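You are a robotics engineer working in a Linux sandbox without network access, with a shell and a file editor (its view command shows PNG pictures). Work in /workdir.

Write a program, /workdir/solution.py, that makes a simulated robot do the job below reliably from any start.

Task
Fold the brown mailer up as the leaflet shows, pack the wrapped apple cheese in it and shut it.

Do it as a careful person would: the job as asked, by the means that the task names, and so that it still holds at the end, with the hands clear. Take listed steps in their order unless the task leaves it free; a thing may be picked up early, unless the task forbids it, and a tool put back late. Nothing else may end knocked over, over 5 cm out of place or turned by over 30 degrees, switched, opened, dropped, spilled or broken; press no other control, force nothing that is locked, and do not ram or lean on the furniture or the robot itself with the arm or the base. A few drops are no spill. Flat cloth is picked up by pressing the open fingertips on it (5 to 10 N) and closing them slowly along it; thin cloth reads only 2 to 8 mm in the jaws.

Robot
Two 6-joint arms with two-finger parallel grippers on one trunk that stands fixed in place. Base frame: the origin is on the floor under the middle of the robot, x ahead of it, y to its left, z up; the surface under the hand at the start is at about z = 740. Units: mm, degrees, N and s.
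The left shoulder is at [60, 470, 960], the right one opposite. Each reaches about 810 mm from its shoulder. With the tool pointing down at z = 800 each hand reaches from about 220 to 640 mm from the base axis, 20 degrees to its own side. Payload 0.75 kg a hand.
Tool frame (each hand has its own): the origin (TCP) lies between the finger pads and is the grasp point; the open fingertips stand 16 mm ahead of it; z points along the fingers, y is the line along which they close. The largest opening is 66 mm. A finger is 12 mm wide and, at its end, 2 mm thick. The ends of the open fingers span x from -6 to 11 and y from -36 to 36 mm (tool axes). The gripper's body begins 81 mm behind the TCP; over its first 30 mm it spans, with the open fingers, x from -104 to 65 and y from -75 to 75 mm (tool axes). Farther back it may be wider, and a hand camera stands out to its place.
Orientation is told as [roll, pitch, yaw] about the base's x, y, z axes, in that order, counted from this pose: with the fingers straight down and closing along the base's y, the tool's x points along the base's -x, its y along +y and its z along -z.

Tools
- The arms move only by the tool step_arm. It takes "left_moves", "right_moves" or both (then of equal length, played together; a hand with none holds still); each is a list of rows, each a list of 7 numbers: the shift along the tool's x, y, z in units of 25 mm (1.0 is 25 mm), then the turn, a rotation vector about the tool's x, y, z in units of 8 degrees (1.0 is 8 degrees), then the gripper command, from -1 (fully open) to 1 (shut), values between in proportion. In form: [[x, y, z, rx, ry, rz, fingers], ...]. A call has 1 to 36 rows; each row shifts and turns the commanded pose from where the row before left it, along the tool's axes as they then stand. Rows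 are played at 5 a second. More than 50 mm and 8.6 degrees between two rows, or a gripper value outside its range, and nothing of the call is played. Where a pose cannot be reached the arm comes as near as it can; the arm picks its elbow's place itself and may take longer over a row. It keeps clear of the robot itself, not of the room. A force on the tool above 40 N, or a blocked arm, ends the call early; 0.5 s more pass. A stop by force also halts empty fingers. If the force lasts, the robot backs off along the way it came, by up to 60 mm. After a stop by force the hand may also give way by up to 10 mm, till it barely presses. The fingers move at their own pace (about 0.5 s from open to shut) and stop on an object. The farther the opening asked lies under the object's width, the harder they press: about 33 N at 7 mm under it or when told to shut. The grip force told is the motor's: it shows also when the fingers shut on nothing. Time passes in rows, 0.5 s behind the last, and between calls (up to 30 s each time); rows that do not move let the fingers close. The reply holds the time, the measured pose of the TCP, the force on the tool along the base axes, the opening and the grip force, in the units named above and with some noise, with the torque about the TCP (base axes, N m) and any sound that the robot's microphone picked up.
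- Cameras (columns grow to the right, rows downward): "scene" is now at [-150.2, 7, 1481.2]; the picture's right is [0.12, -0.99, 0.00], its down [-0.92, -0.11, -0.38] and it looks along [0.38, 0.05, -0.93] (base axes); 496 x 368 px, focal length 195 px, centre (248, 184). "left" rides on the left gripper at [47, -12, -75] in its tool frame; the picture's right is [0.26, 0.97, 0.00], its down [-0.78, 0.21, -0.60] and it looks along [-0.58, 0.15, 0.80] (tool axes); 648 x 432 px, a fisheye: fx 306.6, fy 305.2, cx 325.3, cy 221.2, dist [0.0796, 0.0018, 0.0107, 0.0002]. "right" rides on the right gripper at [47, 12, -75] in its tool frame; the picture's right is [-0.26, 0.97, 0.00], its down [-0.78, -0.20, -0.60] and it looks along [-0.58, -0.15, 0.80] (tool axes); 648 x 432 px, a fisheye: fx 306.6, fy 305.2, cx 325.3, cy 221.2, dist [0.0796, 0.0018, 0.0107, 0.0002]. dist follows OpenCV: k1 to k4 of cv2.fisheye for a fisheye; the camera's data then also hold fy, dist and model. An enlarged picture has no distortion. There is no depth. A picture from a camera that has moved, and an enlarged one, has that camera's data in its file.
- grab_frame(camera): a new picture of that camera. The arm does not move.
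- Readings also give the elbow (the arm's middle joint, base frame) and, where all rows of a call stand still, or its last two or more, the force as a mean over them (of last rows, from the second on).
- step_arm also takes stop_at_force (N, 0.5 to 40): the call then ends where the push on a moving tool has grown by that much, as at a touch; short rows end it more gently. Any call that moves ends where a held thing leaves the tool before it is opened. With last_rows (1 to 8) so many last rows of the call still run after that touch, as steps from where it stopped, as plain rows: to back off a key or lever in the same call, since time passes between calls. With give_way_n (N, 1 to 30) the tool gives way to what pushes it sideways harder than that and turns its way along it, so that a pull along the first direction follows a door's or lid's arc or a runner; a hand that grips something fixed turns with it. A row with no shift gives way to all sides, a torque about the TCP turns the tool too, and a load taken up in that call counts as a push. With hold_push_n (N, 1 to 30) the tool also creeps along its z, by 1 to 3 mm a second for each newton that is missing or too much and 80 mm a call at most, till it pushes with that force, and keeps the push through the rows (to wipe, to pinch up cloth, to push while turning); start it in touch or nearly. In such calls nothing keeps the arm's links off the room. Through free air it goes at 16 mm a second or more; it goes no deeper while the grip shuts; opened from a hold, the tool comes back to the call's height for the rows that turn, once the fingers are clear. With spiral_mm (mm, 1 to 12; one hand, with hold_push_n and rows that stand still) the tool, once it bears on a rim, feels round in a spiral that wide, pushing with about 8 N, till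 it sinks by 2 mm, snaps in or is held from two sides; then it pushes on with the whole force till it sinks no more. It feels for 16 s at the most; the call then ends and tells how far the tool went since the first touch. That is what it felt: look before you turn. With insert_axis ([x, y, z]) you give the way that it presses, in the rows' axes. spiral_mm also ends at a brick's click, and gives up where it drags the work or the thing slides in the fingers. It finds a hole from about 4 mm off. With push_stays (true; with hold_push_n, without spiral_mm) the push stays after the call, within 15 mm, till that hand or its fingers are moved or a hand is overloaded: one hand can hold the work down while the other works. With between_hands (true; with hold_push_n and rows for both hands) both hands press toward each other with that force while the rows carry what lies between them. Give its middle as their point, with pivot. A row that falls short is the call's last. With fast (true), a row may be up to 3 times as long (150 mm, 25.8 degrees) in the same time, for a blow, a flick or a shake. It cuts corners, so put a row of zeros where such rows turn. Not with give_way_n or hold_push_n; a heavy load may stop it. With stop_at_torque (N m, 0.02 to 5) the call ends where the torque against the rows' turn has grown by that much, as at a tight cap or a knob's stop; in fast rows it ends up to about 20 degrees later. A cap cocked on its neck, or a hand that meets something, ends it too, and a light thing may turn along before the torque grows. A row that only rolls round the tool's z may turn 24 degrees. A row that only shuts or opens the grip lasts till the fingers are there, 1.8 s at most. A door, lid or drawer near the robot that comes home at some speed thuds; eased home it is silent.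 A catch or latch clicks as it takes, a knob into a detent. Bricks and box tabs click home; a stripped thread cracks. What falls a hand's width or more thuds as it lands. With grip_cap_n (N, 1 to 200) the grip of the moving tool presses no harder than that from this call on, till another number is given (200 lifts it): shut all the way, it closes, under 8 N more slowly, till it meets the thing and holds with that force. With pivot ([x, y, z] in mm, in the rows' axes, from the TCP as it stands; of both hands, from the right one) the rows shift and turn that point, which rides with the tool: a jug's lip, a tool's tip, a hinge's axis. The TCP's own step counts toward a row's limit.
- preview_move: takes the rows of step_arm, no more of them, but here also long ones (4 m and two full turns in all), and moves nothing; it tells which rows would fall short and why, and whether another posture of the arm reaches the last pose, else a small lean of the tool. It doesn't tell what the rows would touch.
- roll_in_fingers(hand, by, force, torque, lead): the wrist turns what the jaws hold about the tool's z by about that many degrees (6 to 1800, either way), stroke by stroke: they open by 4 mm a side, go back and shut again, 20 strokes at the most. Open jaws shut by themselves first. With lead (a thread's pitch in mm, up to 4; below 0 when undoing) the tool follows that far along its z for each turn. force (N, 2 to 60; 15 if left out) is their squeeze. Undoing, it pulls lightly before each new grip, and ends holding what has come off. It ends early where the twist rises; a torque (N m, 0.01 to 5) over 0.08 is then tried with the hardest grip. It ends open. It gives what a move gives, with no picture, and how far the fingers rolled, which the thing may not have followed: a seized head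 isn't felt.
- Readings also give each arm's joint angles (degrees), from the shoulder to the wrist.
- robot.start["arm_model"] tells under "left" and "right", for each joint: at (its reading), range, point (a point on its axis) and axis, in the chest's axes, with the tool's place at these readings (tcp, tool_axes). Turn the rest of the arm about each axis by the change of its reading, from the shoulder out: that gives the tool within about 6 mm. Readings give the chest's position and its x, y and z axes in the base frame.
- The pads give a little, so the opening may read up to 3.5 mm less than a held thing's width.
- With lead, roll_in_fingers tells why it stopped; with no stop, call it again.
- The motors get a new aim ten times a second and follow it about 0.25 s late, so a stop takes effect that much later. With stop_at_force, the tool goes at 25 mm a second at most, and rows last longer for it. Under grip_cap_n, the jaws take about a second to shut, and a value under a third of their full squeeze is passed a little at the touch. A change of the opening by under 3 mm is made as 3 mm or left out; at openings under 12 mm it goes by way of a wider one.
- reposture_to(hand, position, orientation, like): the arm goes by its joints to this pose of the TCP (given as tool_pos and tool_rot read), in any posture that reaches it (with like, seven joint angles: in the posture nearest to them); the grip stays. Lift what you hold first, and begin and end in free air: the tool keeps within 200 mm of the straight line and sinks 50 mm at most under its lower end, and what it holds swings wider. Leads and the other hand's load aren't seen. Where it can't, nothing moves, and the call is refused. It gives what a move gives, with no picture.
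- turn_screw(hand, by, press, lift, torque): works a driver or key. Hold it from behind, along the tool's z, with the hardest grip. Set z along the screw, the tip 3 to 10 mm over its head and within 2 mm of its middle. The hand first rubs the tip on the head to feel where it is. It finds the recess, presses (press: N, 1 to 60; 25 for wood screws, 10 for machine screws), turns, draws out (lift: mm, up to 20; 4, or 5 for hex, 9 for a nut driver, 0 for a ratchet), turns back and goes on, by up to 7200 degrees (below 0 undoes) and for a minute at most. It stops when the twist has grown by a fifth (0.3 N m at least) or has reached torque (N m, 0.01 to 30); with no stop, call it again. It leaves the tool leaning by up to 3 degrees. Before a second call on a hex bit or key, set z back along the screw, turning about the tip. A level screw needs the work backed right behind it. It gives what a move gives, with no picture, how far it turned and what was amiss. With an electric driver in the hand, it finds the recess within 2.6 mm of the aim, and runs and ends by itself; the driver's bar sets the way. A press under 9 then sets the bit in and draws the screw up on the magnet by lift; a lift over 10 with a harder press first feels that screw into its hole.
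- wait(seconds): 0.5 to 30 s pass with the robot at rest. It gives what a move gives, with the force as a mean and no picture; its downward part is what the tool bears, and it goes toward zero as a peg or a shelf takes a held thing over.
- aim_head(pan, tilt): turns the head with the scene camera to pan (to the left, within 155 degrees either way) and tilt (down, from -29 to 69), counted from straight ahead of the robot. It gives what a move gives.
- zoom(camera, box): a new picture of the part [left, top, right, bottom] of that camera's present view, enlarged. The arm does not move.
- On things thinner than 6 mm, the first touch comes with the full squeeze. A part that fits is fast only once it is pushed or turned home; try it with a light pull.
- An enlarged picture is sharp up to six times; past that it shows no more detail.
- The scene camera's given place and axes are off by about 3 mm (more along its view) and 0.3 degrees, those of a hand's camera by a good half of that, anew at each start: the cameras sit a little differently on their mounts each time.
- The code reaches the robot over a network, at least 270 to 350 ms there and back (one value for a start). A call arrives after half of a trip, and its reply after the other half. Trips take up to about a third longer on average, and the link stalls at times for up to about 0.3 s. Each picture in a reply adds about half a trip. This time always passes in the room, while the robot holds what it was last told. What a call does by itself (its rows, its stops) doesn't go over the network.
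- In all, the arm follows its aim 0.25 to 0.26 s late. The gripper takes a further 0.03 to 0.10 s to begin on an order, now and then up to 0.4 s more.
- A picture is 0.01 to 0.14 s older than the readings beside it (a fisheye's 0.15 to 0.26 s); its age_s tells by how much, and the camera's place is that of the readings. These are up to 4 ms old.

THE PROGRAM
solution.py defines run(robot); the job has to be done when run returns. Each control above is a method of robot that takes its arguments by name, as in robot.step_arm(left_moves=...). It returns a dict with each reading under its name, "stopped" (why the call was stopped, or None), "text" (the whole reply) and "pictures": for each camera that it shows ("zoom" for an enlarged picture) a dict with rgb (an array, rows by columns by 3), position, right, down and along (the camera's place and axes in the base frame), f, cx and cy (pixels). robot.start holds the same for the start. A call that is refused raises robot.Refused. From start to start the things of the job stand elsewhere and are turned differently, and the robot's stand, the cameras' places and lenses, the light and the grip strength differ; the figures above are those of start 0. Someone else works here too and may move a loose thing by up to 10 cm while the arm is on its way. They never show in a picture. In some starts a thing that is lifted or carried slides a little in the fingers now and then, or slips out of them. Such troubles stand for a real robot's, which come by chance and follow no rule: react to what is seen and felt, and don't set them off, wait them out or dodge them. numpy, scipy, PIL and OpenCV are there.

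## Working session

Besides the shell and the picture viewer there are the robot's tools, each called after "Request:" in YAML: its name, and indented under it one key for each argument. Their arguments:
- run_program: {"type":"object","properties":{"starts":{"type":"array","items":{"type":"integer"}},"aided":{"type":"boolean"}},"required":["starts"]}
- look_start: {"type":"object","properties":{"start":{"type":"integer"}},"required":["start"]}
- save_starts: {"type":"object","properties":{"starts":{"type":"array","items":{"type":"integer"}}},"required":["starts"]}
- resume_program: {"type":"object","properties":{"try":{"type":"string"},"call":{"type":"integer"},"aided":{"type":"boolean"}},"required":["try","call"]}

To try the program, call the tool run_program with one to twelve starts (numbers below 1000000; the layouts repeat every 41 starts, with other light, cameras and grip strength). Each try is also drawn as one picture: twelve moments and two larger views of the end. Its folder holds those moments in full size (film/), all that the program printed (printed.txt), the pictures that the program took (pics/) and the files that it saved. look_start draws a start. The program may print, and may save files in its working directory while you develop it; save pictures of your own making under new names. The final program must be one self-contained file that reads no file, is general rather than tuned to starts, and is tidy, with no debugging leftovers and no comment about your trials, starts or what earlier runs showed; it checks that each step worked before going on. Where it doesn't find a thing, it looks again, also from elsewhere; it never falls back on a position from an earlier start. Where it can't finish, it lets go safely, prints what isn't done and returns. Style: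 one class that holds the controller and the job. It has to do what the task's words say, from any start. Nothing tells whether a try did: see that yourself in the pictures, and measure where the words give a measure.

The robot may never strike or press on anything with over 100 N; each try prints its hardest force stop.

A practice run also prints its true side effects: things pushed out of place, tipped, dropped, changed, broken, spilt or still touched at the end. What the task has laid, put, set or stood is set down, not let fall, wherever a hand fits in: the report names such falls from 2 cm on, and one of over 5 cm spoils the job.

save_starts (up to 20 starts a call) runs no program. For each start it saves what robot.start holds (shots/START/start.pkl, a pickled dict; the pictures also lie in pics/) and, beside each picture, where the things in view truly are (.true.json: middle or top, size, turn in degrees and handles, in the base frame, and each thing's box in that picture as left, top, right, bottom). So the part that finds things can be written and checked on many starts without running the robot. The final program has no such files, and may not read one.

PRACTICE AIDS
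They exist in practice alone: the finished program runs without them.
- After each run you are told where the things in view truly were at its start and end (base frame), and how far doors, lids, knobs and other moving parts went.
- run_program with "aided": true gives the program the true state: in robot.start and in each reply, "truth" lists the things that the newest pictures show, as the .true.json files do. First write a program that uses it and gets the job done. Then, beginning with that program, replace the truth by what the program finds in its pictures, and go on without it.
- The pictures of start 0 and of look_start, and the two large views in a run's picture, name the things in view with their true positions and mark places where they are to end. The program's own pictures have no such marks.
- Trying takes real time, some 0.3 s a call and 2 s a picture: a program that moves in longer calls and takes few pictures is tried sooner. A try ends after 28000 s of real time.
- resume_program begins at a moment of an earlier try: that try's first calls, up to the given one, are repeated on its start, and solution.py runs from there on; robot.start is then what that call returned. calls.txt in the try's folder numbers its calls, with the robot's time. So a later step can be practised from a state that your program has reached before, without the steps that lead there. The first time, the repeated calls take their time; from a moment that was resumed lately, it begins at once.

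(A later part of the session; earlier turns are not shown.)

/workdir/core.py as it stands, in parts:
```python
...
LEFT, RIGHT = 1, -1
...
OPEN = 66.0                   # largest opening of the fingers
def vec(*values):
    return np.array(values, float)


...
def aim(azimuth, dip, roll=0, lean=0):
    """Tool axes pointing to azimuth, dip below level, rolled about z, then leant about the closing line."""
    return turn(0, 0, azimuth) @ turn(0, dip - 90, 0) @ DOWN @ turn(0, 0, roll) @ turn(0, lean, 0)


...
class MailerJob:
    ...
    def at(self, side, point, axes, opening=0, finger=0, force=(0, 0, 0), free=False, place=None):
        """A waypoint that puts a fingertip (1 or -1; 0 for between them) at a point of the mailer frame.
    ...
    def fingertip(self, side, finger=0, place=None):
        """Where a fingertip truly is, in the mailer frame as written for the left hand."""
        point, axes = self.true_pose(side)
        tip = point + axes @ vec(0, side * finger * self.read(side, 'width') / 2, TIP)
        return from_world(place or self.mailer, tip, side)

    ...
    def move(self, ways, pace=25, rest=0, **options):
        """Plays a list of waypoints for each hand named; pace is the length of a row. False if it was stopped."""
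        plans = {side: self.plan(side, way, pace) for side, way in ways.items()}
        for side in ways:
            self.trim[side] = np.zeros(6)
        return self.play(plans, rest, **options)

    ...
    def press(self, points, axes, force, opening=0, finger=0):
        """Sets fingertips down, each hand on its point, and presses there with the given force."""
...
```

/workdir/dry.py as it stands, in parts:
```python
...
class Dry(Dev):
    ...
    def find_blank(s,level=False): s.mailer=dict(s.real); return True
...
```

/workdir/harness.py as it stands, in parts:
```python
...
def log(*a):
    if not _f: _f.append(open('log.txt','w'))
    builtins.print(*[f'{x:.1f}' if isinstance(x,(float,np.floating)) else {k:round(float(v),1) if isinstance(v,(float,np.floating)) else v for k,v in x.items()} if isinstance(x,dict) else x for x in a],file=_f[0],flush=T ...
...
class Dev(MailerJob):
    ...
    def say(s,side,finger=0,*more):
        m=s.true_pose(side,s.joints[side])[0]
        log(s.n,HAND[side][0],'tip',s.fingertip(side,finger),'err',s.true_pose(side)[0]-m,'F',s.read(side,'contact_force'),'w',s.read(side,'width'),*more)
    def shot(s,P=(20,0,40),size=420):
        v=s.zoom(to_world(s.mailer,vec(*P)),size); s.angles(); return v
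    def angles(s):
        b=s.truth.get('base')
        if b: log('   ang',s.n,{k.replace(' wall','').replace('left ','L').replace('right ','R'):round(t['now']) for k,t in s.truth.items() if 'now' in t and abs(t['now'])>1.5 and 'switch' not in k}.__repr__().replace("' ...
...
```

```bash
cd /workdir && cat harness.py && cat solution.py && cat dry.py && cat l.sh && cat sheet.py
```

```text
import sys,pickle,glob,builtins,traceback,time
import numpy as np, core
from core import *
np.set_printoptions(precision=1,suppress=True,linewidth=200)
_f=[]
def log(*a):
    if not _f: _f.append(open('log.txt','w'))
    builtins.print(*[f'{x:.1f}' if isinstance(x,(float,np.floating)) else {k:round(float(v),1) if isinstance(v,(float,np.floating)) else v for k,v in x.items()} if isinstance(x,dict) else x for x in a],file=_f[0],flush=True)
core.print=log
class Dev(MailerJob):
    def __init__(s,robot,run=None):
        s.n=0; s.truth={}; s.rec=[]
        if run is None: super().__init__(robot)
        else:
            snaps=[pickle.load(open(f,'rb')) for f in glob.glob(f'/workdir/runs/{run}/snap*.pkl')]
            sn=min(snaps,key=lambda x:abs(x['readings']['time_s']-robot.start.get('time_s',x['readings']['time_s'])))
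            s.__dict__.update(sn); s.robot=robot; s.rec=[]; log('resumed at call',s.n,s.readings['time_s'],robot.start.get('time_s'))
        s.note(robot.start)
    def note(s,r):
        for t in r.get('truth') or []: s.truth[t['name'].replace('brown mailer','').strip() or 'base']=t
    def call(s,tool,**a):
        s.n+=1; r=super().call(tool,**a); s.note(r)
        if tool in('step_arm','reposture_to'):
            extra=[l[:170] for l in r['text'].split('\n') if l.strip() and not l.startswith(('left_','right_','time_s','chest','head pan','truth')) and 'joints allow' not in l and 'stops so far' not in l]
            if r['stopped'] or extra: log('   !',s.n,r['stopped'],extra)
        return r
    def snap(s,name):
        s.call('wait',seconds=0.5)
        d={k:v for k,v in s.__dict__.items() if k not in('robot','rec')}; d['readings']={k:v for k,v in s.readings.items() if k!='pictures'}
        pickle.dump(d,open(f'snap{s.n}.pkl','wb')); log(f'== {name}: call {s.n} t {s.readings["time_s"]}',s.mailer or {})
    def sight(s,side):
        b=s.true_pose(side); ok=super().sight(side); a=s.true_pose(side)
        log('sight',HAND[side],ok,a[0]-b[0],turn_of(a[1]@b[1].T),s.calibration[side]); return ok
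    def say(s,side,finger=0,*more):
        m=s.true_pose(side,s.joints[side])[0]
        log(s.n,HAND[side][0],'tip',s.fingertip(side,finger),'err',s.true_pose(side)[0]-m,'F',s.read(side,'contact_force'),'w',s.read(side,'width'),*more)
    def shot(s,P=(20,0,40),size=420):
        v=s.zoom(to_world(s.mailer,vec(*P)),size); s.angles(); return v
    def angles(s):
        b=s.truth.get('base')
        if b: log('   ang',s.n,{k.replace(' wall','').replace('left ','L').replace('right ','R'):round(t['now']) for k,t in s.truth.items() if 'now' in t and abs(t['now'])>1.5 and 'switch' not in k}.__repr__().replace("'",''),b['centre'],b['yaw']+90,b['tilt'])
    def stages(s,*names):
        for n in names:
            getattr(s,n)(); s.snap(n)
def guard(f):
    def run(robot):
        try: f(robot)
        except Exception: log(traceback.format_exc()[-900:])
    return run
import sys; sys.path.insert(0,'/workdir')
from harness import *
@guard
def run(robot):
    d=Dev(robot)
    d.stages('get_ready'); log(d.cheese,d.bench,d.waiting,d.scene_error,d.truth['wrapped apple cheese']); d.angles()
    d.stages('clear_cheese'); log(d.cheese,d.truth['wrapped apple cheese']['centre'])
    d.stages('place_blank','calibrate'); d.shot(size=700)
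"""offline dry run: ideal arms, no pictures"""
import harness,builtins,pickle,json,types,sys
from harness import *
harness._f.append(sys.stdout)
class Dry(Dev):
    def __init__(s,n=39):
        st=pickle.load(open(f'/workdir/shots/{n}/start.pkl','rb')); s.n=0; s.truth={}; s.path=[]; s.label=''
        MailerJob.__init__(s,types.SimpleNamespace(start=st)); s.readings=dict(st)
        th={}
        for c in('scene','left','right'): th.update({t['name']:t for t in json.load(open(f'/workdir/shots/{n}/pics/000_{c}.true.json'))['things']})
        P=lambda t:{'x':t['centre'][0],'y':t['centre'][1],'heading':t['yaw']+90}
        s.real=P(th['brown mailer']); s.realcheese=P(th['wrapped apple cheese']); s.mailer=dict(s.real); s.cheese=dict(s.realcheese)
        for side in HAND: s.joints[side]=s.read_joints(side); s.command[side]=s.read_pose(side)
    def call(s,tool,**a): s.n+=1; s.sync(); return {'stopped':None,'text':''}
    def sync(s):
        for side,h in HAND.items():
            p,R=arm_chain(side,s.joints[side])[:2]
            s.readings.update({h+'_tool_pos':p,h+'_tool_rot':Rotation.from_matrix(R@DOWN).as_euler('xyz',True),h+'_joint angles':np.insert(s.joints[side],2,0),h+'_width':s.opening[side]})
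    def reposture(s,side,p,R): super().reposture(side,p,R); s.sync()
    def play(s,plans,rest=0,**o):
        for i in range(max(map(len,plans.values()))):
            s.path.append((s.label,{side:(plans[side][min(i,len(plans[side])-1)][:2] if side in plans else (s.joints[side],s.opening[side])) for side in HAND},dict(s.mailer),dict(s.cheese)))
        return super().play(plans,rest,**o)
    def find_blank(s,level=False): s.mailer=dict(s.real); return True
    def find_cheese(s): s.cheese=dict(s.realcheese); return True
    def sight(s,side): s.sightings[side].append(0); return True
    def hand_view(s,side): return None,None
    def holds_cheese(s): s.realcheese=dict(s.waiting); return True
    def slide(s,points,stations): super().slide(points,stations); s.real={**s.real,**stations[-1]}; s.mailer=dict(s.real)
    def snap(s,name): pass
    def shot(s,*a,**k): pass
    def zoom(s,*a,**k): pass
    def say(s,*a): pass
core.fit_cheese=lambda v,p,span:(p,99)
if __name__=='__main__':
    for n in range(41):
        d=Dry(n); c=d.cheese
        d.choose_places=lambda:None; d.get_ready()
        d.bench={'x':float(np.clip(c['x']+350-325,290,WORK_X)),'y':0,'heading':0}; d.waiting={'x':590,'y':max(-330,c['y']-165),'heading':0}
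        try:
            for st in('clear_cheese','place_blank','calibrate'): getattr(d,st)()
            q=np.array([[p[1][s][0] for s in HAND] for p in d.path]); print(n,len(q),'q5min',q[:,:,4].min(0).round(),end=' | ')
        except RuntimeError as e: print('\n',n,st,e)
# usage: sh l.sh [cols] : logs of the latest run batch
n=$(ls -d runs/*/ | tail -1 | cut -c6-8)
for r in runs/${n}_*; do echo "#### $r"; cut -c1-${1:-200} $r/log.txt; done
import sys,glob,os
from PIL import Image,ImageDraw
# usage: sheet.py run pattern cols [scale] [first:last]
run=sorted(glob.glob(f'runs/{sys.argv[1]}*'))[-1] if sys.argv[1]!='-' else sorted(glob.glob('runs/*'),key=os.path.getmtime)[-1]
f=sorted(set(sum([glob.glob(f'{run}/pics/*{p}*.png') for p in sys.argv[2].split(',')],[])))
cols=int(sys.argv[3]);sc=float(sys.argv[4]) if len(sys.argv)>4 else 1
if len(sys.argv)>5: f=eval(f'f[{sys.argv[5]}]')
w,h=int(496*sc),int(368*sc)
W=Image.new('RGB',(w*cols,h*((len(f)+cols-1)//cols)))
for i,x in enumerate(f):
    m=Image.open(x).convert('RGB');k=min(w/m.width,h/m.height);m=m.resize((int(m.width*k),int(m.height*k)),Image.LANCZOS)
    ImageDraw.Draw(m).text((2,2),os.path.basename(x)[:-4],fill=(255,255,0));W.paste(m,((i%cols)*w,(i//cols)*h))
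W.save('pics/a.png');print(run,len(f))
```

```bash
cd /workdir && sed -n 268,500p core.py
```

```text
    values = np.zeros(len(spread)) if start is None else vec(*start)
    prior = np.diag(1 / np.square(spread))
    for span in spans:
        chosen, outward, offsets = measure(values, span)
        pixels = pixels_of(values)[chosen]
        slopes = np.stack([((pixels_of(values + 0.01 * unit)[chosen] - pixels) * outward).sum(1) / 0.01
                           for unit in np.eye(len(values))], 1)
        step, noise = np.zeros(len(values)), max(span / 5, 0.8)
        for _ in range(6):
            weights = 0.25 / (noise ** 2 + (offsets - slopes @ step) ** 2)
            information = slopes.T @ (slopes * weights[:, None]) + prior
            step = np.linalg.solve(information, slopes.T @ (weights * offsets) - prior @ values)
        values = values + step
    return values, information, int((abs(offsets - slopes @ step) < 1.5).sum()), len(offsets)


def fit_camera(view, mailer, about, spread, span):
    """The shift and turn of a camera that lay the mailer's outline on its picture."""
    frames = panel_frames(mailer)
    points, normals, tangents = panel_edges(frames, view['eye'])
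    free = first_hits(frames, view['eye'], points + 3 * normals)[0] < 0
    points, normals, tangents = points[free], normals[free], tangents[free]

    def pixels_of(change):
        return project(shifted(view, about, change), points)

    def measure(change, reach):
        pixels, outward = across(shifted(view, about, change), points, normals, tangents)
        offsets, found = find_rims(view, 'card', pixels, outward, reach)
        return found, outward[found], offsets[found]

    spans = [max(round(span * share), 4) for share in (1, 1, 0.8, 0.6, 0.4, 0.25, 0.15, 0.1, 0, 0)]
    return fit_edges(pixels_of, measure, spread, spans)


MAP_CELL = 4.0
MAP_X, MAP_Y = np.meshgrid(np.arange(-100, 1100, MAP_CELL), np.arange(-800, 900, MAP_CELL), indexing='ij')


def table_map(view, mask, height=0):
    """One of the view's masks as seen from straight above."""
    return sample(view[mask], project(view, np.stack([MAP_X, MAP_Y, np.full_like(MAP_X, TABLE + height)], -1)))


def match_shape(evidence, outlines, headings):
    """Where a flat shape with table all round it matches a map best, and how well (1 at best)."""
    reach, best = int((max(np.linalg.norm(outline, axis=1).max() for outline in outlines) + 25) / MAP_CELL), (None, -1)
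    for heading in headings:
        shape = np.zeros((2 * reach + 1,) * 2, np.uint8)
        for outline in outlines:
            corners = outline @ turn(0, 0, heading)[:2, :2].T / MAP_CELL + reach
            cv2.fillPoly(shape, [np.round(corners[:, ::-1]).astype('i4')], 1)
        border = cv2.dilate(shape, np.ones((11, 11), np.uint8)) - shape
        pattern = (shape / shape.sum() - border / border.sum()).astype('f4') / 2
        score = cv2.filter2D(evidence, -1, pattern, borderType=cv2.BORDER_CONSTANT)
        cell = np.unravel_index(score.argmax(), score.shape)
        if score[cell] > best[1]:
            best = {'x': MAP_X[cell], 'y': MAP_Y[cell], 'heading': float(heading)}, score[cell]
    return best


def match_blank(view):
    outlines = [vec(*panel[3]) for panel in BLANK.values()]
    return match_shape(table_map(view, 'card') - table_map(view, 'table'), outlines, range(-180, 180, 4))


CHEESE = vec(120, 55, 32)
CHEESE_ROUNDING = 0.6         # how far its rounded edges lie inside a sharp block's


def match_cheese(view, mailer):
    outline = vec((1, 1), (1, -1), (-1, -1), (-1, 1)) * (CHEESE[:2] + 8) / 2
    evidence = table_map(view, 'wrap', CHEESE[2] / 2) - table_map(view, 'table', CHEESE[2] / 2)
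    cells = np.stack([MAP_X.ravel(), MAP_Y.ravel(), np.full(MAP_X.size, TABLE + CHEESE[2] / 2)], 1)
    evidence[first_hits(panel_frames(mailer), view['eye'], cells)[0].reshape(MAP_X.shape) >= 0] = -0.5
    return match_shape(evidence, [outline], range(-90, 90, 5))


def fit_cheese(view, cheese, span):
    """Lays the outline of the cheese on its picture; also tells how many edge points agree."""
    eye, points, normals, tangents = from_world(cheese, view['eye']) - vec(0, 0, CHEESE[2] / 2), [], [], []
    for along in range(3):
        first, second = np.delete(np.eye(3), along, 0)
        for one, other in ((first, second), (first, -second), (-first, second), (-first, -second)):
            corner = (one + other) * CHEESE / 2
            if ((eye - corner) @ one > 0) != ((eye - corner) @ other > 0):
                for distance in np.arange(6 - CHEESE[along] / 2, CHEESE[along] / 2 - 5, 3):
                    points.append(corner - CHEESE_ROUNDING * (one + other) + np.eye(3)[along] * distance
                                  + vec(0, 0, CHEESE[2] / 2))
                    normals.append(one + other)
                    tangents.append(np.eye(3)[along])

    def placed(change):
        return {name: cheese[name] + step for name, step in zip(('x', 'y', 'heading'), change)}

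    def pixels_of(change):
        return project(view, to_world(placed(change), vec(*points)))

    def measure(change, reach):
        back = turn(0, 0, -placed(change)['heading'])
        pixels, outward = across(view, to_world(placed(change), vec(*points)), normals @ back, tangents @ back)
        offsets, found = find_rims(view, 'wrap', pixels, outward, reach)
        return found, outward[found], offsets[found]

    change, _, agree, _ = fit_edges(pixels_of, measure, vec(15, 15, 8), [span, span, span // 2, 6, 5])
    return placed(change), agree


# ---------------------------------------------------------------- the job

ROBOT = {'x': 0.0, 'y': 0.0, 'heading': 0.0}
WORK_X = 410.0                # how far ahead the base lies while the mailer is folded
CHEESE_GRIP = aim(0, 80)
CHEESE_HOLD = 7.0             # height of the fingertips on the cheese
GENTLE = 6.0                  # squeeze that leaves no dent


class MailerJob:
    """Controls the two arms and does the job with them."""

    def __init__(self, robot):
        self.robot = robot
        self.readings = robot.start
        self.scene = make_view(robot.start['pictures']['scene'])
        self.scene_error = (np.zeros(3), np.zeros(6))
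        self.mailer = self.cheese = None
        self.calibration = {side: np.zeros(12) for side in HAND}
        self.sightings = {side: [] for side in HAND}
        self.command = {}                                           # pose that each arm was last told
        self.joints = {}                                            # joint angles that each arm is meant to have
        self.sense = {side: np.zeros(6) for side in HAND}           # which way each joint last turned
        self.trim = {side: np.zeros(6) for side in HAND}
        self.load = {side: np.zeros(3) for side in HAND}
        self.opening = {side: OPEN for side in HAND}

    # ------------------------------------------------------------ readings

    def call(self, tool, **arguments):
        reply = getattr(self.robot, tool)(**arguments)
        if 'left_tool_pos' in reply:
            self.readings = reply
        return reply

    def read(self, side, name):
        return np.array(self.readings[f'{HAND[side]}_{name}'], float)

    def read_pose(self, side):
        return self.read(side, 'tool_pos'), Rotation.from_euler('xyz', self.read(side, 'tool_rot'), True).as_matrix() @ DOWN

    def read_joints(self, side):
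        return np.delete(self.read(side, 'joint angles'), 2)

    def true_pose(self, side, joints=None, calibration=None):
        joints = self.read_joints(side) if joints is None else joints
        calibration = self.calibration[side] if calibration is None else calibration
        point, axes = arm_chain(side, joints + calibration[:6])[:2]
        return point + calibration[6:9], axes

    def joints_for(self, side, point, axes):
        joints = arm_joints(side, point - self.calibration[side][6:9], axes)
        if joints is None:
            raise RuntimeError(f'the {HAND[side]} hand cannot reach {np.round(point)}')
        return joints - self.calibration[side][:6]

    # ------------------------------------------------------------ motion

    def at(self, side, point, axes, opening=0, finger=0, force=(0, 0, 0), free=False, place=None):
        """A waypoint that puts a fingertip (1 or -1; 0 for between them) at a point of the mailer frame.

        It is written for the left hand; force is what the tip is to exert; free ones are reached by the joints.
        """
        place = place or self.mailer
        frame = turn(0, 0, place['heading']) @ mirror(side)
        tool = frame @ axes @ mirror(side)
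        return {'point': to_world(place, point, side) - tool @ vec(0, side * finger * opening / 2, TIP), 'axes': tool,
                'opening': opening, 'force': frame @ force, 'free': free}

    def fingertip(self, side, finger=0, place=None):
        """Where a fingertip truly is, in the mailer frame as written for the left hand."""
        point, axes = self.true_pose(side)
        tip = point + axes @ vec(0, side * finger * self.read(side, 'width') / 2, TIP)
        return from_world(place or self.mailer, tip, side)

    def plan(self, side, way, pace):
        """Joint angles, opening and force for each row of a way."""
        joints, opening, force, steps = self.joints[side], self.opening[side], self.load[side], []
        for goal in way:
            point, axes = self.true_pose(side, joints)
            end = self.joints_for(side, goal['point'], goal['axes'])
            twist = turn_of(axes.T @ goal['axes'])
            count = 1 + int(max(np.linalg.norm(goal['point'] - point) / pace, np.linalg.norm(twist) / min(6.5, pace / 2),
                                np.linalg.norm(goal['force'] - force) / 5, goal['free'] * abs(end - joints).max() / 9))
            for share in np.arange(1, count + 1) / count:
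                between = joints + share * (end - joints) if goal['free'] else self.joints_for(
                    side, point + share * (goal['point'] - point), axes @ turn(*share * twist))
                steps.append((between, opening + share * (goal['opening'] - opening),
                              force + share * (goal['force'] - force)))
            joints, opening, force = end, goal['opening'], goal['force']
        return steps

    def rows_for(self, side, joints, opening, force):
        """The rows (mostly one) that take an arm's command on to these joint angles."""
        self.sense[side] = np.clip(self.sense[side] + (joints - self.joints[side]) / 0.15, -1, 1)
        lead = servo_lead(side, joints, self.sense[side], force) + self.trim[side]
        point, axes = arm_chain(side, joints + lead)[:2]
        last_point, last_axes = self.command[side]
        twist = turn_of(last_axes.T @ axes)
        count = 1 + int(max(np.linalg.norm(point - last_point) / 48, np.linalg.norm(twist) / 8.4))
        rows = [[*((last_axes @ turn(*twist * index / count)).T @ (point - last_point) / count / 25),
                 *(twist / count / 8), 1 - 2 * opening / OPEN] for index in range(count)]
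        self.command[side] = point, axes
        self.joints[side], self.opening[side], self.load[side] = joints, opening, force
        return rows

    def move(self, ways, pace=25, rest=0, **options):
        """Plays a list of waypoints for each hand named; pace is the length of a row. False if it was stopped."""
        plans = {side: self.plan(side, way, pace) for side, way in ways.items()}
        for side in ways:
            self.trim[side] = np.zeros(6)
        return self.play(plans, rest, **options)

    def play(self, plans, rest=0, **options):
        rows = {side: [] for side in plans}
        for index in range(max(map(len, plans.values())) + rest):
            for side, steps in plans.items():
                rows[side] += self.rows_for(side, *steps[min(index, len(steps) - 1)])
            for side in rows:
                rows[side] += [[0] * 6 + rows[side][-1][6:]] * (max(map(len, rows.values())) - len(rows[side]))
        total = max(map(len, rows.values()))
        for first in range(0, total, 36):
            reply = self.call('step_arm', **options, **{
                HAND[side] + '_moves': np.clip(rows[side][first:first + 36], -9, [9] * 6 + [1]).tolist() for side in rows})
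            if reply['stopped'] or 'out of reach' in reply['text']:
```

Request:
run_program:
  starts: [39,2]
  aided: true

```text
start 39: the program ran to its end; ended at 108 s after 86 calls; force stops 0; side effects: none; picture: runs/023_start39/film.png
truly, at the start (base frame, mm): brown mailer middle [320.0, 117.0, 741.0], turned -89.0 degrees; wrapped apple cheese middle [266.0, -230.0, 756.0], turned -92.0 degrees; brown mailer inside top [324.0, 117.0, 743.0], turned -89.0 degrees; brown mailer left outer wall middle [316.0, 247.0, 741.0], turned to 0.0 degrees (shut 90.0, open 0.0); brown mailer right inner wall middle [325.0, -82.0, 741.0], turned to 0.0 degrees (shut 90.0, open 0.0); brown mailer back wall middle [413.0, 120.0, 741.0], turned to -0.0 degrees (shut 90.0, open 0.0); brown mailer right wall top middle [324.0, -47.0, 741.0], turned to 0.0 degrees (shut 90.0, open 0.0); brown mailer front wall middle [227.0, 115.0, 741.0], turned to 0.0 degrees (shut 90.0, open 0.0); brown mailer right front ear middle [231.0, -7.0, 741.0], turned to -0.0 degrees (shut 90.0, open 0.0); brown mailer right outer wall middle [323.0, -13.0, 741.0], turned to 0.0 degrees (shut 90.0, open 0.0); brown mailer left back ear middle [408.0, 242.0, 741.0], turned to 0.0 degrees (shut 90.0, open 0.0); brown mailer left wall top middle [315.0, 282.0, 741.0], turned to 0.0 degrees (shut 90.0, open 0.0); brown mailer left front ear middle [225.0, 237.0, 741.0], turned to -0.0 degrees (shut 90.0, open 0.0); brown mailer left inner wall middle [314.0, 316.0, 741.0], turned to 0.0 degrees (shut 90.0, open 0.0); brown mailer right back ear middle [414.0, -3.0, 741.0], turned to 0.0 degrees (shut 90.0, open 0.0); brown mailer lid middle [504.0, 122.0, 741.0], turned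 to 0.0 degrees (shut 90.0, open 0.0)
truly, at the end (base frame, mm): brown mailer middle [332.0, 5.0, 742.0], turned -90.0 degrees; wrapped apple cheese middle [590.0, -333.0, 756.0], turned -90.0 degrees; brown mailer inside top [336.0, 5.0, 743.0], turned -90.0 degrees; brown mailer left wall top middle [333.0, 169.0, 742.0], turned to 0.3 degrees (shut 90.0, open 0.0); brown mailer left outer wall middle [333.0, 135.0, 742.0], turned to -0.0 degrees (shut 90.0, open 0.0); brown mailer right wall top middle [331.0, -160.0, 742.0], turned to 0.4 degrees (shut 90.0, open 0.0); brown mailer right outer wall middle [332.0, -125.0, 742.0], turned to -0.0 degrees (shut 90.0, open 0.0); brown mailer left inner wall middle [333.0, 204.0, 742.0], turned to 0.0 degrees (shut 90.0, open 0.0); brown mailer right inner wall middle [331.0, -195.0, 742.0], turned to -0.0 degrees (shut 90.0, open 0.0); brown mailer left front ear middle [241.0, 127.0, 742.0], turned to 0.0 degrees (shut 90.0, open 0.0); brown mailer right front ear middle [240.0, -117.0, 742.0], turned to 0.0 degrees (shut 90.0, open 0.0); brown mailer left back ear middle [425.0, 126.0, 742.0], turned to 0.1 degrees (shut 90.0, open 0.0); brown mailer right back ear middle [423.0, -118.0, 742.0], turned to 0.0 degrees (shut 90.0, open 0.0); brown mailer front wall middle [240.0, 5.0, 742.0], turned to 0.0 degrees (shut 90.0, open 0.0); brown mailer back wall middle [425.0, 4.0, 742.0], turned to -0.0 degrees (shut 90.0, open 0.0); brown mailer right lid wing middle [517.0, -107.0, 742.0], turned to 0.0 degrees (shut 90.0, open 0.0)
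truly, parts that move: brown mailer left outer wall turns from 90 (shut) to 0 (open) degrees: 0 at the start, 0 to 0 on the way, -0 at the end; brown mailer right inner wall turns from 90 (shut) to 0 (open) degrees: 0 at the start, 0 to 0 on the way, -0 at the end; brown mailer back wall turns from 90 (shut) to 0 (open) degrees: -0 at the start, -0 to -0 on the way, -0 at the end; brown mailer right wall top turns from 90 (shut) to 0 (open) degrees: 0 at the start, 0 to 0.4 on the way, 0.4 at the end; brown mailer front wall turns from 90 (shut) to 0 (open) degrees: 0 at the start, 0 to 0 on the way, 0 at the end; brown mailer right front ear turns from 90 (shut) to 0 (open) degrees: -0 at the start, -0 to -0 on the way, 0 at the end; brown mailer right outer wall turns from 90 (shut) to 0 (open) degrees: 0 at the start, 0 to 0.1 on the way, -0 at the end; brown mailer left back ear turns from 90 (shut) to 0 (open) degrees: 0 at the start, 0 to 0.1 on the way, 0.1 at the end

start 2: the program ran to its end; ended at 133 s after 97 calls; force stops 0; side effects: none; picture: runs/023_start2/film.png
truly, at the start (base frame, mm): brown mailer middle [438.0, 291.0, 741.0], turned -80.0 degrees; wrapped apple cheese middle [460.0, -80.0, 756.0], turned -86.0 degrees; brown mailer inside top [442.0, 291.0, 743.0], turned -80.0 degrees; brown mailer right front ear middle [368.0, 155.0, 741.0], turned to -0.0 degrees (shut 90.0, open 0.0); brown mailer right inner wall middle [472.0, 95.0, 741.0], turned to 0.0 degrees (shut 90.0, open 0.0); brown mailer right wall top middle [466.0, 128.0, 741.0], turned to 0.0 degrees (shut 90.0, open 0.0); brown mailer right outer wall middle [460.0, 163.0, 741.0], turned to 0.0 degrees (shut 90.0, open 0.0); brown mailer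 front wall middle [346.0, 275.0, 741.0], turned to 0.0 degrees (shut 90.0, open 0.0); brown mailer left front ear middle [327.0, 396.0, 741.0], turned to -0.0 degrees (shut 90.0, open 0.0); brown mailer left outer wall middle [416.0, 419.0, 741.0], turned to 0.0 degrees (shut 90.0, open 0.0); brown mailer left wall top middle [410.0, 453.0, 741.0], turned to 0.0 degrees (shut 90.0, open 0.0); brown mailer left inner wall middle [404.0, 487.0, 741.0], turned to 0.0 degrees (shut 90.0, open 0.0); brown mailer left back ear middle [507.0, 427.0, 741.0], turned to 0.0 degrees (shut 90.0, open 0.0); brown mailer back wall middle [529.0, 307.0, 741.0], turned to -0.0 degrees (shut 90.0, open 0.0); brown mailer right back ear middle [549.0, 186.0, 741.0], turned to 0.0 degrees (shut 90.0, open 0.0); brown mailer left lid wing middle [602.0, 431.0, 741.0], turned to 0.0 degrees (shut 90.0, open 0.0)
truly, at the end (base frame, mm): brown mailer middle [410.0, -8.0, 742.0], turned -88.0 degrees; wrapped apple cheese middle [585.0, -248.0, 756.0], turned -91.0 degrees; brown mailer inside top [414.0, -8.0, 743.0], turned -88.0 degrees; brown mailer left wall top middle [405.0, 157.0, 742.0], turned to 0.3 degrees (shut 90.0, open 0.0); brown mailer right wall top middle [415.0, -173.0, 742.0], turned to 0.2 degrees (shut 90.0, open 0.0); brown mailer left outer wall middle [406.0, 122.0, 741.0], turned to -0.0 degrees (shut 90.0, open 0.0); brown mailer right outer wall middle [414.0, -138.0, 741.0], turned to -0.0 degrees (shut 90.0, open 0.0); brown mailer left inner wall middle [404.0, 191.0, 742.0], turned to 0.0 degrees (shut 90.0, open 0.0); brown mailer right inner wall middle [416.0, -207.0, 742.0], turned to 0.0 degrees (shut 90.0, open 0.0); brown mailer right front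 ear middle [322.0, -133.0, 742.0], turned to 0.0 degrees (shut 90.0, open 0.0); brown mailer left front ear middle [315.0, 111.0, 742.0], turned to 0.0 degrees (shut 90.0, open 0.0); brown mailer left back ear middle [498.0, 117.0, 742.0], turned to 0.0 degrees (shut 90.0, open 0.0); brown mailer right back ear middle [505.0, -128.0, 742.0], turned to 0.0 degrees (shut 90.0, open 0.0); brown mailer front wall middle [317.0, -11.0, 742.0], turned to 0.1 degrees (shut 90.0, open 0.0); brown mailer back wall middle [503.0, -5.0, 742.0], turned to 0.0 degrees (shut 90.0, open 0.0); brown mailer left lid wing middle [592.0, 108.0, 742.0], turned to 0.0 degrees (shut 90.0, open 0.0)
truly, parts that move: brown mailer right front ear turns from 90 (shut) to 0 (open) degrees: -0 at the start, -0 to -0 on the way, 0 at the end; brown mailer right inner wall turns from 90 (shut) to 0 (open) degrees: 0 at the start, 0 to 0 on the way, 0 at the end; brown mailer right wall top turns from 90 (shut) to 0 (open) degrees: 0 at the start, 0 to 0.2 on the way, 0.2 at the end; brown mailer right outer wall turns from 90 (shut) to 0 (open) degrees: 0 at the start, 0 to 0.1 on the way, -0 at the end; brown mailer front wall turns from 90 (shut) to 0 (open) degrees: 0 at the start, 0 to 0.1 on the way, 0.1 at the end; brown mailer left front ear turns from 90 (shut) to 0 (open) degrees: -0 at the start, -0 to -0 on the way, 0 at the end; brown mailer left outer wall turns from 90 (shut) to 0 (open) degrees: 0 at the start, 0 to 0 on the way, -0 at the end; brown mailer left wall top turns from 90 (shut) to 0 (open) degrees: 0 at the start, 0 to 0.3 on the way, 0.3 at the end
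```

```bash
cd /workdir && sh l.sh; sed -n 500,530p core.py
```

```text
#### runs/023_start2
== get_ready: call 8 t 10.6 {'x': 437.6, 'y': 295.1, 'heading': 10.1}
{'x': 460.4, 'y': -73.3, 'heading': 4.4} {'x': 410.0, 'y': 0.0, 'heading': 0.0} {'x': 588.0, 'y': -244.0, 'heading': 0.0} (array([437.6, 295.1, 740. ]), array([  0. ,   0. , -13.9,  -0.1,   0.2,   0. 
   ang 8 {} [438.0, 291.0, 741.0] 10.0 0
sight right True [0.3 9.7 1.1] [ 1.8 -1.1 -1.1] [ 0.4  0.1 -0.1 -0.5 -2.   1.5 -0.5  2.1 -0.3 -0.2  0.2  0.1]
== clear_cheese: call 29 t 48.2 {'x': 437.4, 'y': 295.5, 'heading': 10.1}
{'x': 586.3, 'y': -240.7, 'heading': -0.4} [585.0, -248.0, 756.0]
sight left True [ 0.3  3.1 -1. ] [ 2.4  0.5 -4.4] [ 0.3  0.3 -0.3 -2.4  1.3 -2.6  2.5 -1.4  0.4 -0.4 -0.2  0. ]
sight left True [-0.8  0.1  0.8] [0.  0.  0.1] [ 0.5  0.  -0.4 -2.4  1.7 -2.3  3.1 -0.4 -0.7 -0.5 -0.   0.2]
sight right True [-0.5 -0.   1.3] [ 0.   0.  -0.2] [ 0.2 -0.1  0.2 -0.5 -2.1  1.5 -1.7  3.7  0.7  0.2  0.9  0.1]
sight left True [-0.2  0.2 -0.5] [-0. -0. -0.] [ 0.5  0.1 -0.3 -2.4  1.5 -2.3  3.  -0.1 -0.4 -0.6  0.   0. ]
sight right True [-1.8  0.1  0. ] [ 0.  -0.1  0. ] [ 0.3 -0.3  0.7 -0.6 -2.6  1.6 -2.3  4.4  2.2  0.4 -0.2 -0.3]
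== place_blank: call 70 t 105.2 {'x': 410.4, 'y': -1.9, 'heading': 1.9}
sight left True [-0.   0.1 -0. ] [-0. -0.  0.] [ 0.5  0.1 -0.2 -2.4  1.4 -2.3  3.1 -0.  -0.4 -0.6  0.1  0.1]
sight right True [-0.5 -0.1 -0. ] [-0. -0. -0.] [ 0.3 -0.4  0.8 -0.6 -2.7  1.6 -2.5  4.4  1.8  0.2 -0.4  0. ]
sight left True [-0.2 -0.7  0.8] [-0.1  0.  -0.1] [ 0.5 -0.  -0.4 -2.4  1.7 -2.2  2.6  0.  -1.  -0.6  0.1  0.7]
sight right True [-0.3  0.1 -0.8] [-0.1  0.  -0.1] [ 0.4 -0.4  1.  -0.6 -2.9  1.7 -1.7  4.4  1.6  0.4 -1.  -0.5]
sight left True [ 0.6  1.2 -0.5] [-0.1 -0.2  0.1] [ 0.3  0.2 -0.6 -2.3  1.8 -2.5  1.4  0.5 -1.1 -0.5 -0.7  0.2]
sight right True [-0.   0.6 -0.3] [ 0.1 -0.   0. ] [ 0.4 -0.4  0.9 -0.6 -2.7  1.7 -2.2  4.7  0.8  0.3 -1.4 -0.9]
sight left True [ 0.1 -0.2  0.1] [0.  0.  0.1] [ 0.3  0.2 -0.6 -2.3  1.7 -2.5  1.4 -0.2 -0.6 -0.3 -0.3  0.3]
sight right True [-0.1 -0.1  0.1] [-0. -0. -0.] [ 0.4 -0.4  0.9 -0.6 -2.8  1.7 -2.6  5.1  1.1  0.4 -1.5 -0.9]
sight left True [-0.2  0.2 -0.1] [-0.  0.  0.] [ 0.3  0.2 -0.6 -2.3  1.7 -2.5  1.4  0.1 -0.7 -0.4 -0.4  0.2]
sight right True [-0.1  0.2 -0.1] [-0. -0.  0.] [ 0.4 -0.3  0.9 -0.6 -2.8  1.7 -2.9  5.2  1.   0.4 -1.4 -1.1]
== calibrate: call 96 t 132.0 {'x': 410.4, 'y': -1.8, 'heading': 1.9}
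   ang 97 {} [410.0, -8.0, 742.0] 2.0 0
#### runs/023_start39
== get_ready: call 8 t 9.8 {'x': 316.2, 'y': 114.0, 'heading': 1.3}
{'x': 260.5, 'y': -231.6, 'heading': -2.3} {'x': 327.0, 'y': 0.0, 'heading': 0.0} {'x': 588.0, 'y': -332.0, 'heading': 0.0} (array([316.2, 114. , 740. ]), array([  0. ,   0. , -12. ,   0. ,  -0.1,  -0
   ang 8 {} [320.0, 117.0, 741.0] 1.0 0
sight right True [-9.2  0.3  7.9] [ 4.   2.7 -3.2] [ -0.2  -0.8   0.1   3.6  -2.1   2.5  -2.9 -10.3  -0.7   1.3  -0.2  -0.2]
== clear_cheese: call 31 t 47.2 {'x': 316.3, 'y': 113.8, 'heading': 1.3}
{'x': 585.5, 'y': -337.2, 'heading': -0.0} [590.0, -333.0, 756.0]
sight left True [-1.4  2.1 -0.7] [2.1 1.4 4.1] [ 0.2  0.3 -0.4 -1.5  2.8  5.1  1.9 -4.9  1.  -0.3 -0.7 -0.1]
sight left True [-0.2  0.6 -0.2] [-0.1  0.   0. ] [ 0.3  0.3 -0.3 -1.4  2.7  5.2  2.7 -3.9  0.8 -0.3 -0.7 -0.1]
sight right True [-2.1  1.4 -0.2] [-0.2 -0.   0.1] [-0.4 -1.1  0.7  3.5 -2.2  2.2 -5.2 -5.5 -0.7  3.  -1.1 -0.3]
== place_blank: call 59 t 82.8 {'x': 329.1, 'y': 1.2, 'heading': -0.5}
sight left True [ 0.7  0.  -0.2] [-0.  -0.   0.1] [ 0.1  0.3 -0.  -1.4  2.4  5.   2.7 -5.4  1.7  0.  -0.7 -0.6]
sight right True [-0.2  0.2 -0.1] [0.  0.  0.1] [-0.5 -1.3  0.7  3.6 -2.   2.1 -5.6 -5.  -2.1  2.9 -1.1  0. ]
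sight left True [ 0.2 -0.9 -0.5] [-0.   0.1 -0. ] [ 0.3  0.5 -0.3 -1.4  2.4  5.2  3.1 -4.7  1.6 -0.2  0.2 -1.1]
sight right True [-0.4 -2.  -0.9] [-0.1 -0.2 -0.2] [-0.9 -1.2  0.8  3.6 -2.2  1.6 -8.1 -4.6 -2.2  2.7  0.  -0.8]
sight left True [ 0.7 -0.1  0.5] [-0.  -0.1  0.1] [ 0.2  0.6 -0.4 -1.3  2.4  5.   2.6 -5.   2.4 -0.1  0.8 -0.8]
sight right True [-0.7  0.3 -1.7] [ 0.2 -0.4 -0.1] [ -1.2  -1.1   0.5   3.7  -2.    1.3 -11.4  -3.5  -4.7   2.2   0.1  -2.5]
sight left True [1.2 0.2 0.5] [-0.  0.  0.] [ 0.2  0.5 -0.3 -1.2  2.4  5.1  4.4 -4.8  2.2  1.1  0.4 -0.6]
sight right True [-0.6 -0.1 -0.3] [-0.1  0.  -0.1] [ -1.3  -1.    0.5   3.7  -2.1   1.3 -12.3  -3.   -4.    1.8  -0.2  -2.7]
sight left True [-0.   0.2 -0.3] [ 0. -0.  0.] [ 0.2  0.5 -0.3 -1.3  2.4  5.1  4.2 -4.6  1.9  1.1  0.  -0.8]
sight right True [-0.3  0.2 -0.2] [-0.  0.  0.] [ -1.3  -1.    0.5   3.7  -2.1   1.2 -12.7  -2.8  -4.    1.5  -0.1  -3. ]
== calibrate: call 85 t 107.8 {'x': 328.9, 'y': 1.2, 'heading': -0.5}
   ang 86 {} [332.0, 5.0, 742.0] 0.0 0
            if reply['stopped'] or 'out of reach' in reply['text']:
                self.resume_from_readings()
                return False
        return True

    def resume_from_readings(self):
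        """After a stop the arms are told to stay where they are."""
        for side in HAND:
            self.command[side], self.joints[side] = self.read_pose(side), self.read_joints(side)
            self.load[side], self.trim[side] = np.zeros(3), np.zeros(6)

    def settle(self, *sides, within=1.5):
        """Trims the command of hands in free air until they stand where they are meant to."""
        for _ in range(3):
            plans = {}
            for side in sides:
                meant, found = self.true_pose(side, self.joints[side])[0], self.true_pose(side)[0]
                if np.linalg.norm(meant - found) > within:
                    miss = self.joints[side] - self.read_joints(side)
                    miss[3::2] = 0
                    self.sense[side] = np.where(abs(miss) > 0.15, np.sign(miss), self.sense[side])
                    self.trim[side] = self.trim[side] + 0.6 * miss
                    plans[side] = [(self.joints[side], self.opening[side], self.load[side])]
            if not plans:
                return
            self.play(plans)

    def reposture(self, side, point, axes):
        """Takes a hand by its joints to a pose as read, which also makes its command known exactly."""
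        joints = arm_joints(side, point, axes)
        self.call('reposture_to', hand=HAND[side], position=list(point), like=list(np.insert(joints, 2, 0)),
```

View /workdir/runs/023_start39/film.png

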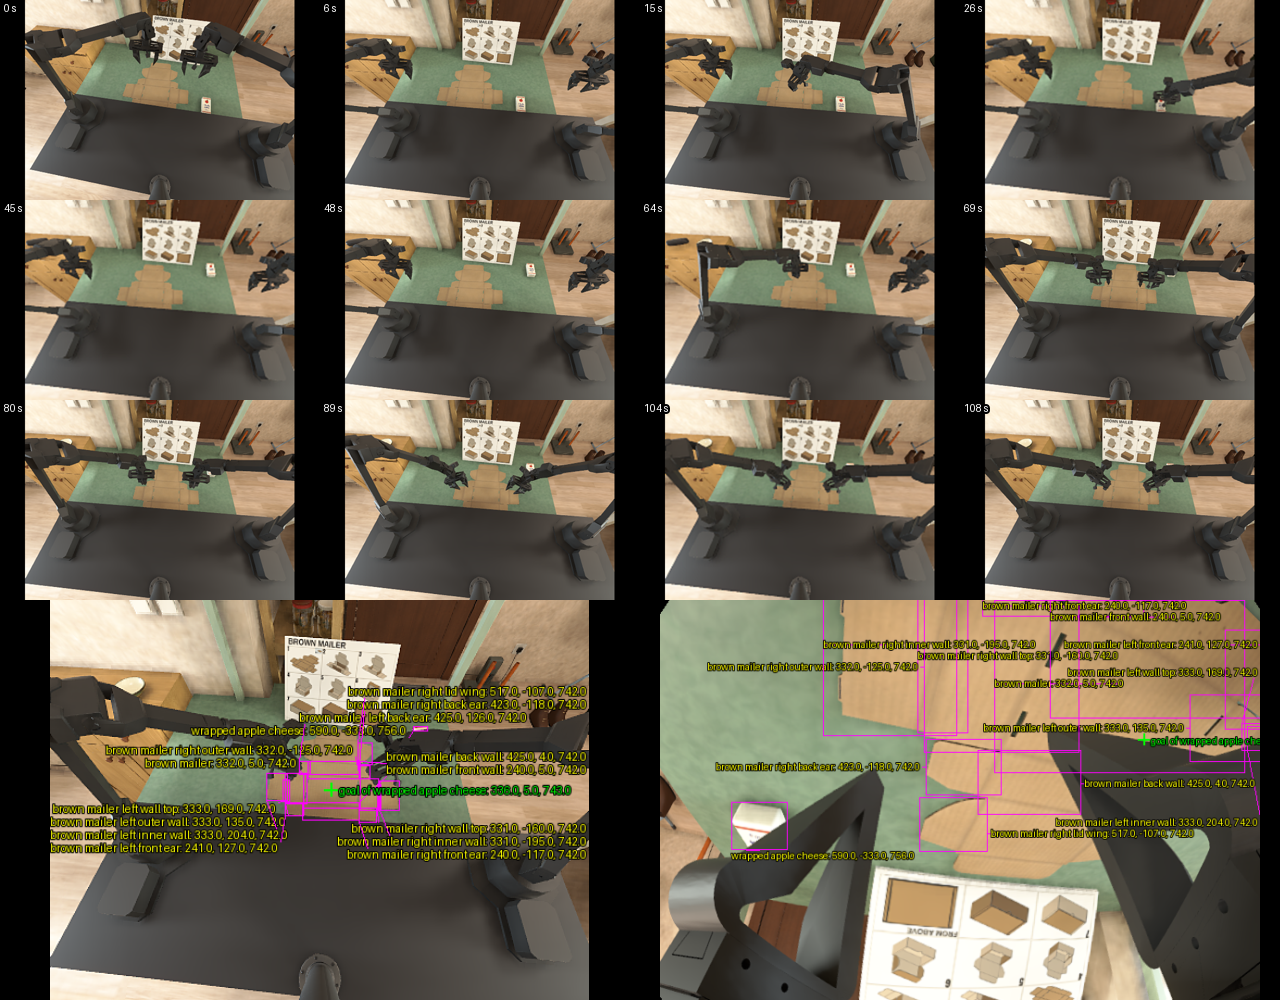

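```bash
cd /workdir && cat > solution.py <<'E'
import sys; sys.path.insert(0,'/workdir')
from harness import *
@guard
def run(robot):
    d=Dev(robot,'023_start39')
    hold=aim(-40,80,-40)
    d.move({RIGHT:[d.at(RIGHT,(0,130,60),hold,free=True)],LEFT:[d.at(LEFT,(0,245,60),aim(-90,40,-90),OPEN,1,free=True)]})
    d.press({RIGHT:vec(0,130,2.8)},hold,20)
    for el,down in((30,6),(36,6),(42,6),(50,6),(30,12),(42,12),(36,2)):
        A=aim(-90,el,-90)
        log('--- el',el,'down',down)
        d.move({LEFT:[d.at(LEFT,(0,243,12),A,OPEN,1),d.at(LEFT,(0,243,1),A,OPEN,1,(0,0,-down))]},pace=12); d.say(LEFT,1)
        for f in(4,8,12,16,20):
            d.move({LEFT:[d.at(LEFT,(0,229,1),A,OPEN,1,(0,-f,-down))]},pace=6); d.say(LEFT,1,f,d.fingertip(RIGHT))
            if d.fingertip(LEFT,1)[1]<222: break
        d.shot(P=(0,150,0),size=300)
        d.move({LEFT:[d.at(LEFT,(0,245,1),A,OPEN,1),d.at(LEFT,(0,245,20),A,OPEN,1)]},pace=12)
        d.find_blank(); d.angles(); log(d.mailer)
E
```

```text
(no output)
```

Request:
resume_program:
  try: "023_start39"
  call: 85
  aided: true

```text
start 39: the program ran to its end; ended at 180 s after 58 calls; force stops 3, the hardest at 48 N; side effects: none; picture: runs/024_start39/film.png
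truly, at the start (base frame, mm): brown mailer middle [320.0, 117.0, 741.0], turned -89.0 degrees; wrapped apple cheese middle [266.0, -230.0, 756.0], turned -92.0 degrees; brown mailer inside top [324.0, 117.0, 743.0], turned -89.0 degrees; brown mailer left outer wall middle [316.0, 247.0, 741.0], turned to 0.0 degrees (shut 90.0, open 0.0); brown mailer right inner wall middle [325.0, -82.0, 741.0], turned to 0.0 degrees (shut 90.0, open 0.0); brown mailer back wall middle [413.0, 120.0, 741.0], turned to -0.0 degrees (shut 90.0, open 0.0); brown mailer right wall top middle [324.0, -47.0, 741.0], turned to 0.0 degrees (shut 90.0, open 0.0); brown mailer front wall middle [227.0, 115.0, 741.0], turned to 0.0 degrees (shut 90.0, open 0.0); brown mailer right front ear middle [231.0, -7.0, 741.0], turned to -0.0 degrees (shut 90.0, open 0.0); brown mailer right outer wall middle [323.0, -13.0, 741.0], turned to 0.0 degrees (shut 90.0, open 0.0); brown mailer left back ear middle [408.0, 242.0, 741.0], turned to 0.0 degrees (shut 90.0, open 0.0); brown mailer left wall top middle [315.0, 282.0, 741.0], turned to 0.0 degrees (shut 90.0, open 0.0); brown mailer left front ear middle [225.0, 237.0, 741.0], turned to -0.0 degrees (shut 90.0, open 0.0); brown mailer left inner wall middle [314.0, 316.0, 741.0], turned to 0.0 degrees (shut 90.0, open 0.0); brown mailer right back ear middle [414.0, -3.0, 741.0], turned to 0.0 degrees (shut 90.0, open 0.0); brown mailer lid middle [504.0, 122.0, 741.0], turned to 0.0 degrees (shut 90.0, open 0.0)
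truly, at the end (base frame, mm): brown mailer middle [336.0, -55.0, 742.0], turned -85.0 degrees; wrapped apple cheese middle [590.0, -333.0, 756.0], turned -90.0 degrees; brown mailer inside top [340.0, -55.0, 743.0], turned -85.0 degrees; brown mailer right outer wall middle [347.0, -185.0, 742.0], turned to 0.0 degrees (shut 90.0, open 0.0); brown mailer left inner wall middle [320.0, 143.0, 742.0], turned to -0.0 degrees (shut 90.0, open 0.0); brown mailer right wall top middle [350.0, -220.0, 742.0], turned to 0.2 degrees (shut 90.0, open 0.0); brown mailer right front ear middle [255.0, -185.0, 742.0], turned to 0.1 degrees (shut 90.0, open 0.0); brown mailer left wall top middle [323.0, 109.0, 742.0], turned to 0.0 degrees (shut 90.0, open 0.0); brown mailer right back ear middle [438.0, -170.0, 742.0], turned to 0.0 degrees (shut 90.0, open 0.0); brown mailer front wall middle [244.0, -63.0, 742.0], turned to 0.0 degrees (shut 90.0, open 0.0); brown mailer right inner wall middle [352.0, -254.0, 742.0], turned to -0.0 degrees (shut 90.0, open 0.0); brown mailer left outer wall middle [326.0, 74.0, 742.0], turned to 0.0 degrees (shut 90.0, open 0.0); brown mailer back wall middle [429.0, -48.0, 742.0], turned to -0.0 degrees (shut 90.0, open 0.0); brown mailer left back ear middle [418.0, 74.0, 742.0], turned to 0.0 degrees (shut 90.0, open 0.0); brown mailer left front ear middle [235.0, 59.0, 742.0], turned to 0.0 degrees (shut 90.0, open 0.0); brown mailer right lid wing middle [530.0, -151.0, 742.0], turned to 0.0 degrees (shut 90.0, open 0.0)
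truly, parts that move: brown mailer left outer wall turns from 90 (shut) to 0 (open) degrees: 0 at the start, 0 to 0 on the way, 0 at the end; brown mailer right inner wall turns from 90 (shut) to 0 (open) degrees: 0 at the start, 0 to 0 on the way, -0 at the end; brown mailer back wall turns from 90 (shut) to 0 (open) degrees: -0 at the start, -0 to -0 on the way, -0 at the end; brown mailer right wall top turns from 90 (shut) to 0 (open) degrees: 0 at the start, 0 to 0.4 on the way, 0.2 at the end; brown mailer front wall turns from 90 (shut) to 0 (open) degrees: 0 at the start, 0 to 0 on the way, 0 at the end; brown mailer right front ear turns from 90 (shut) to 0 (open) degrees: -0 at the start, -0 to 0.1 on the way, 0.1 at the end; brown mailer right outer wall turns from 90 (shut) to 0 (open) degrees: 0 at the start, 0 to 0.1 on the way, 0 at the end; brown mailer left back ear turns from 90 (shut) to 0 (open) degrees: 0 at the start, 0 to 0.1 on the way, 0 at the end
```

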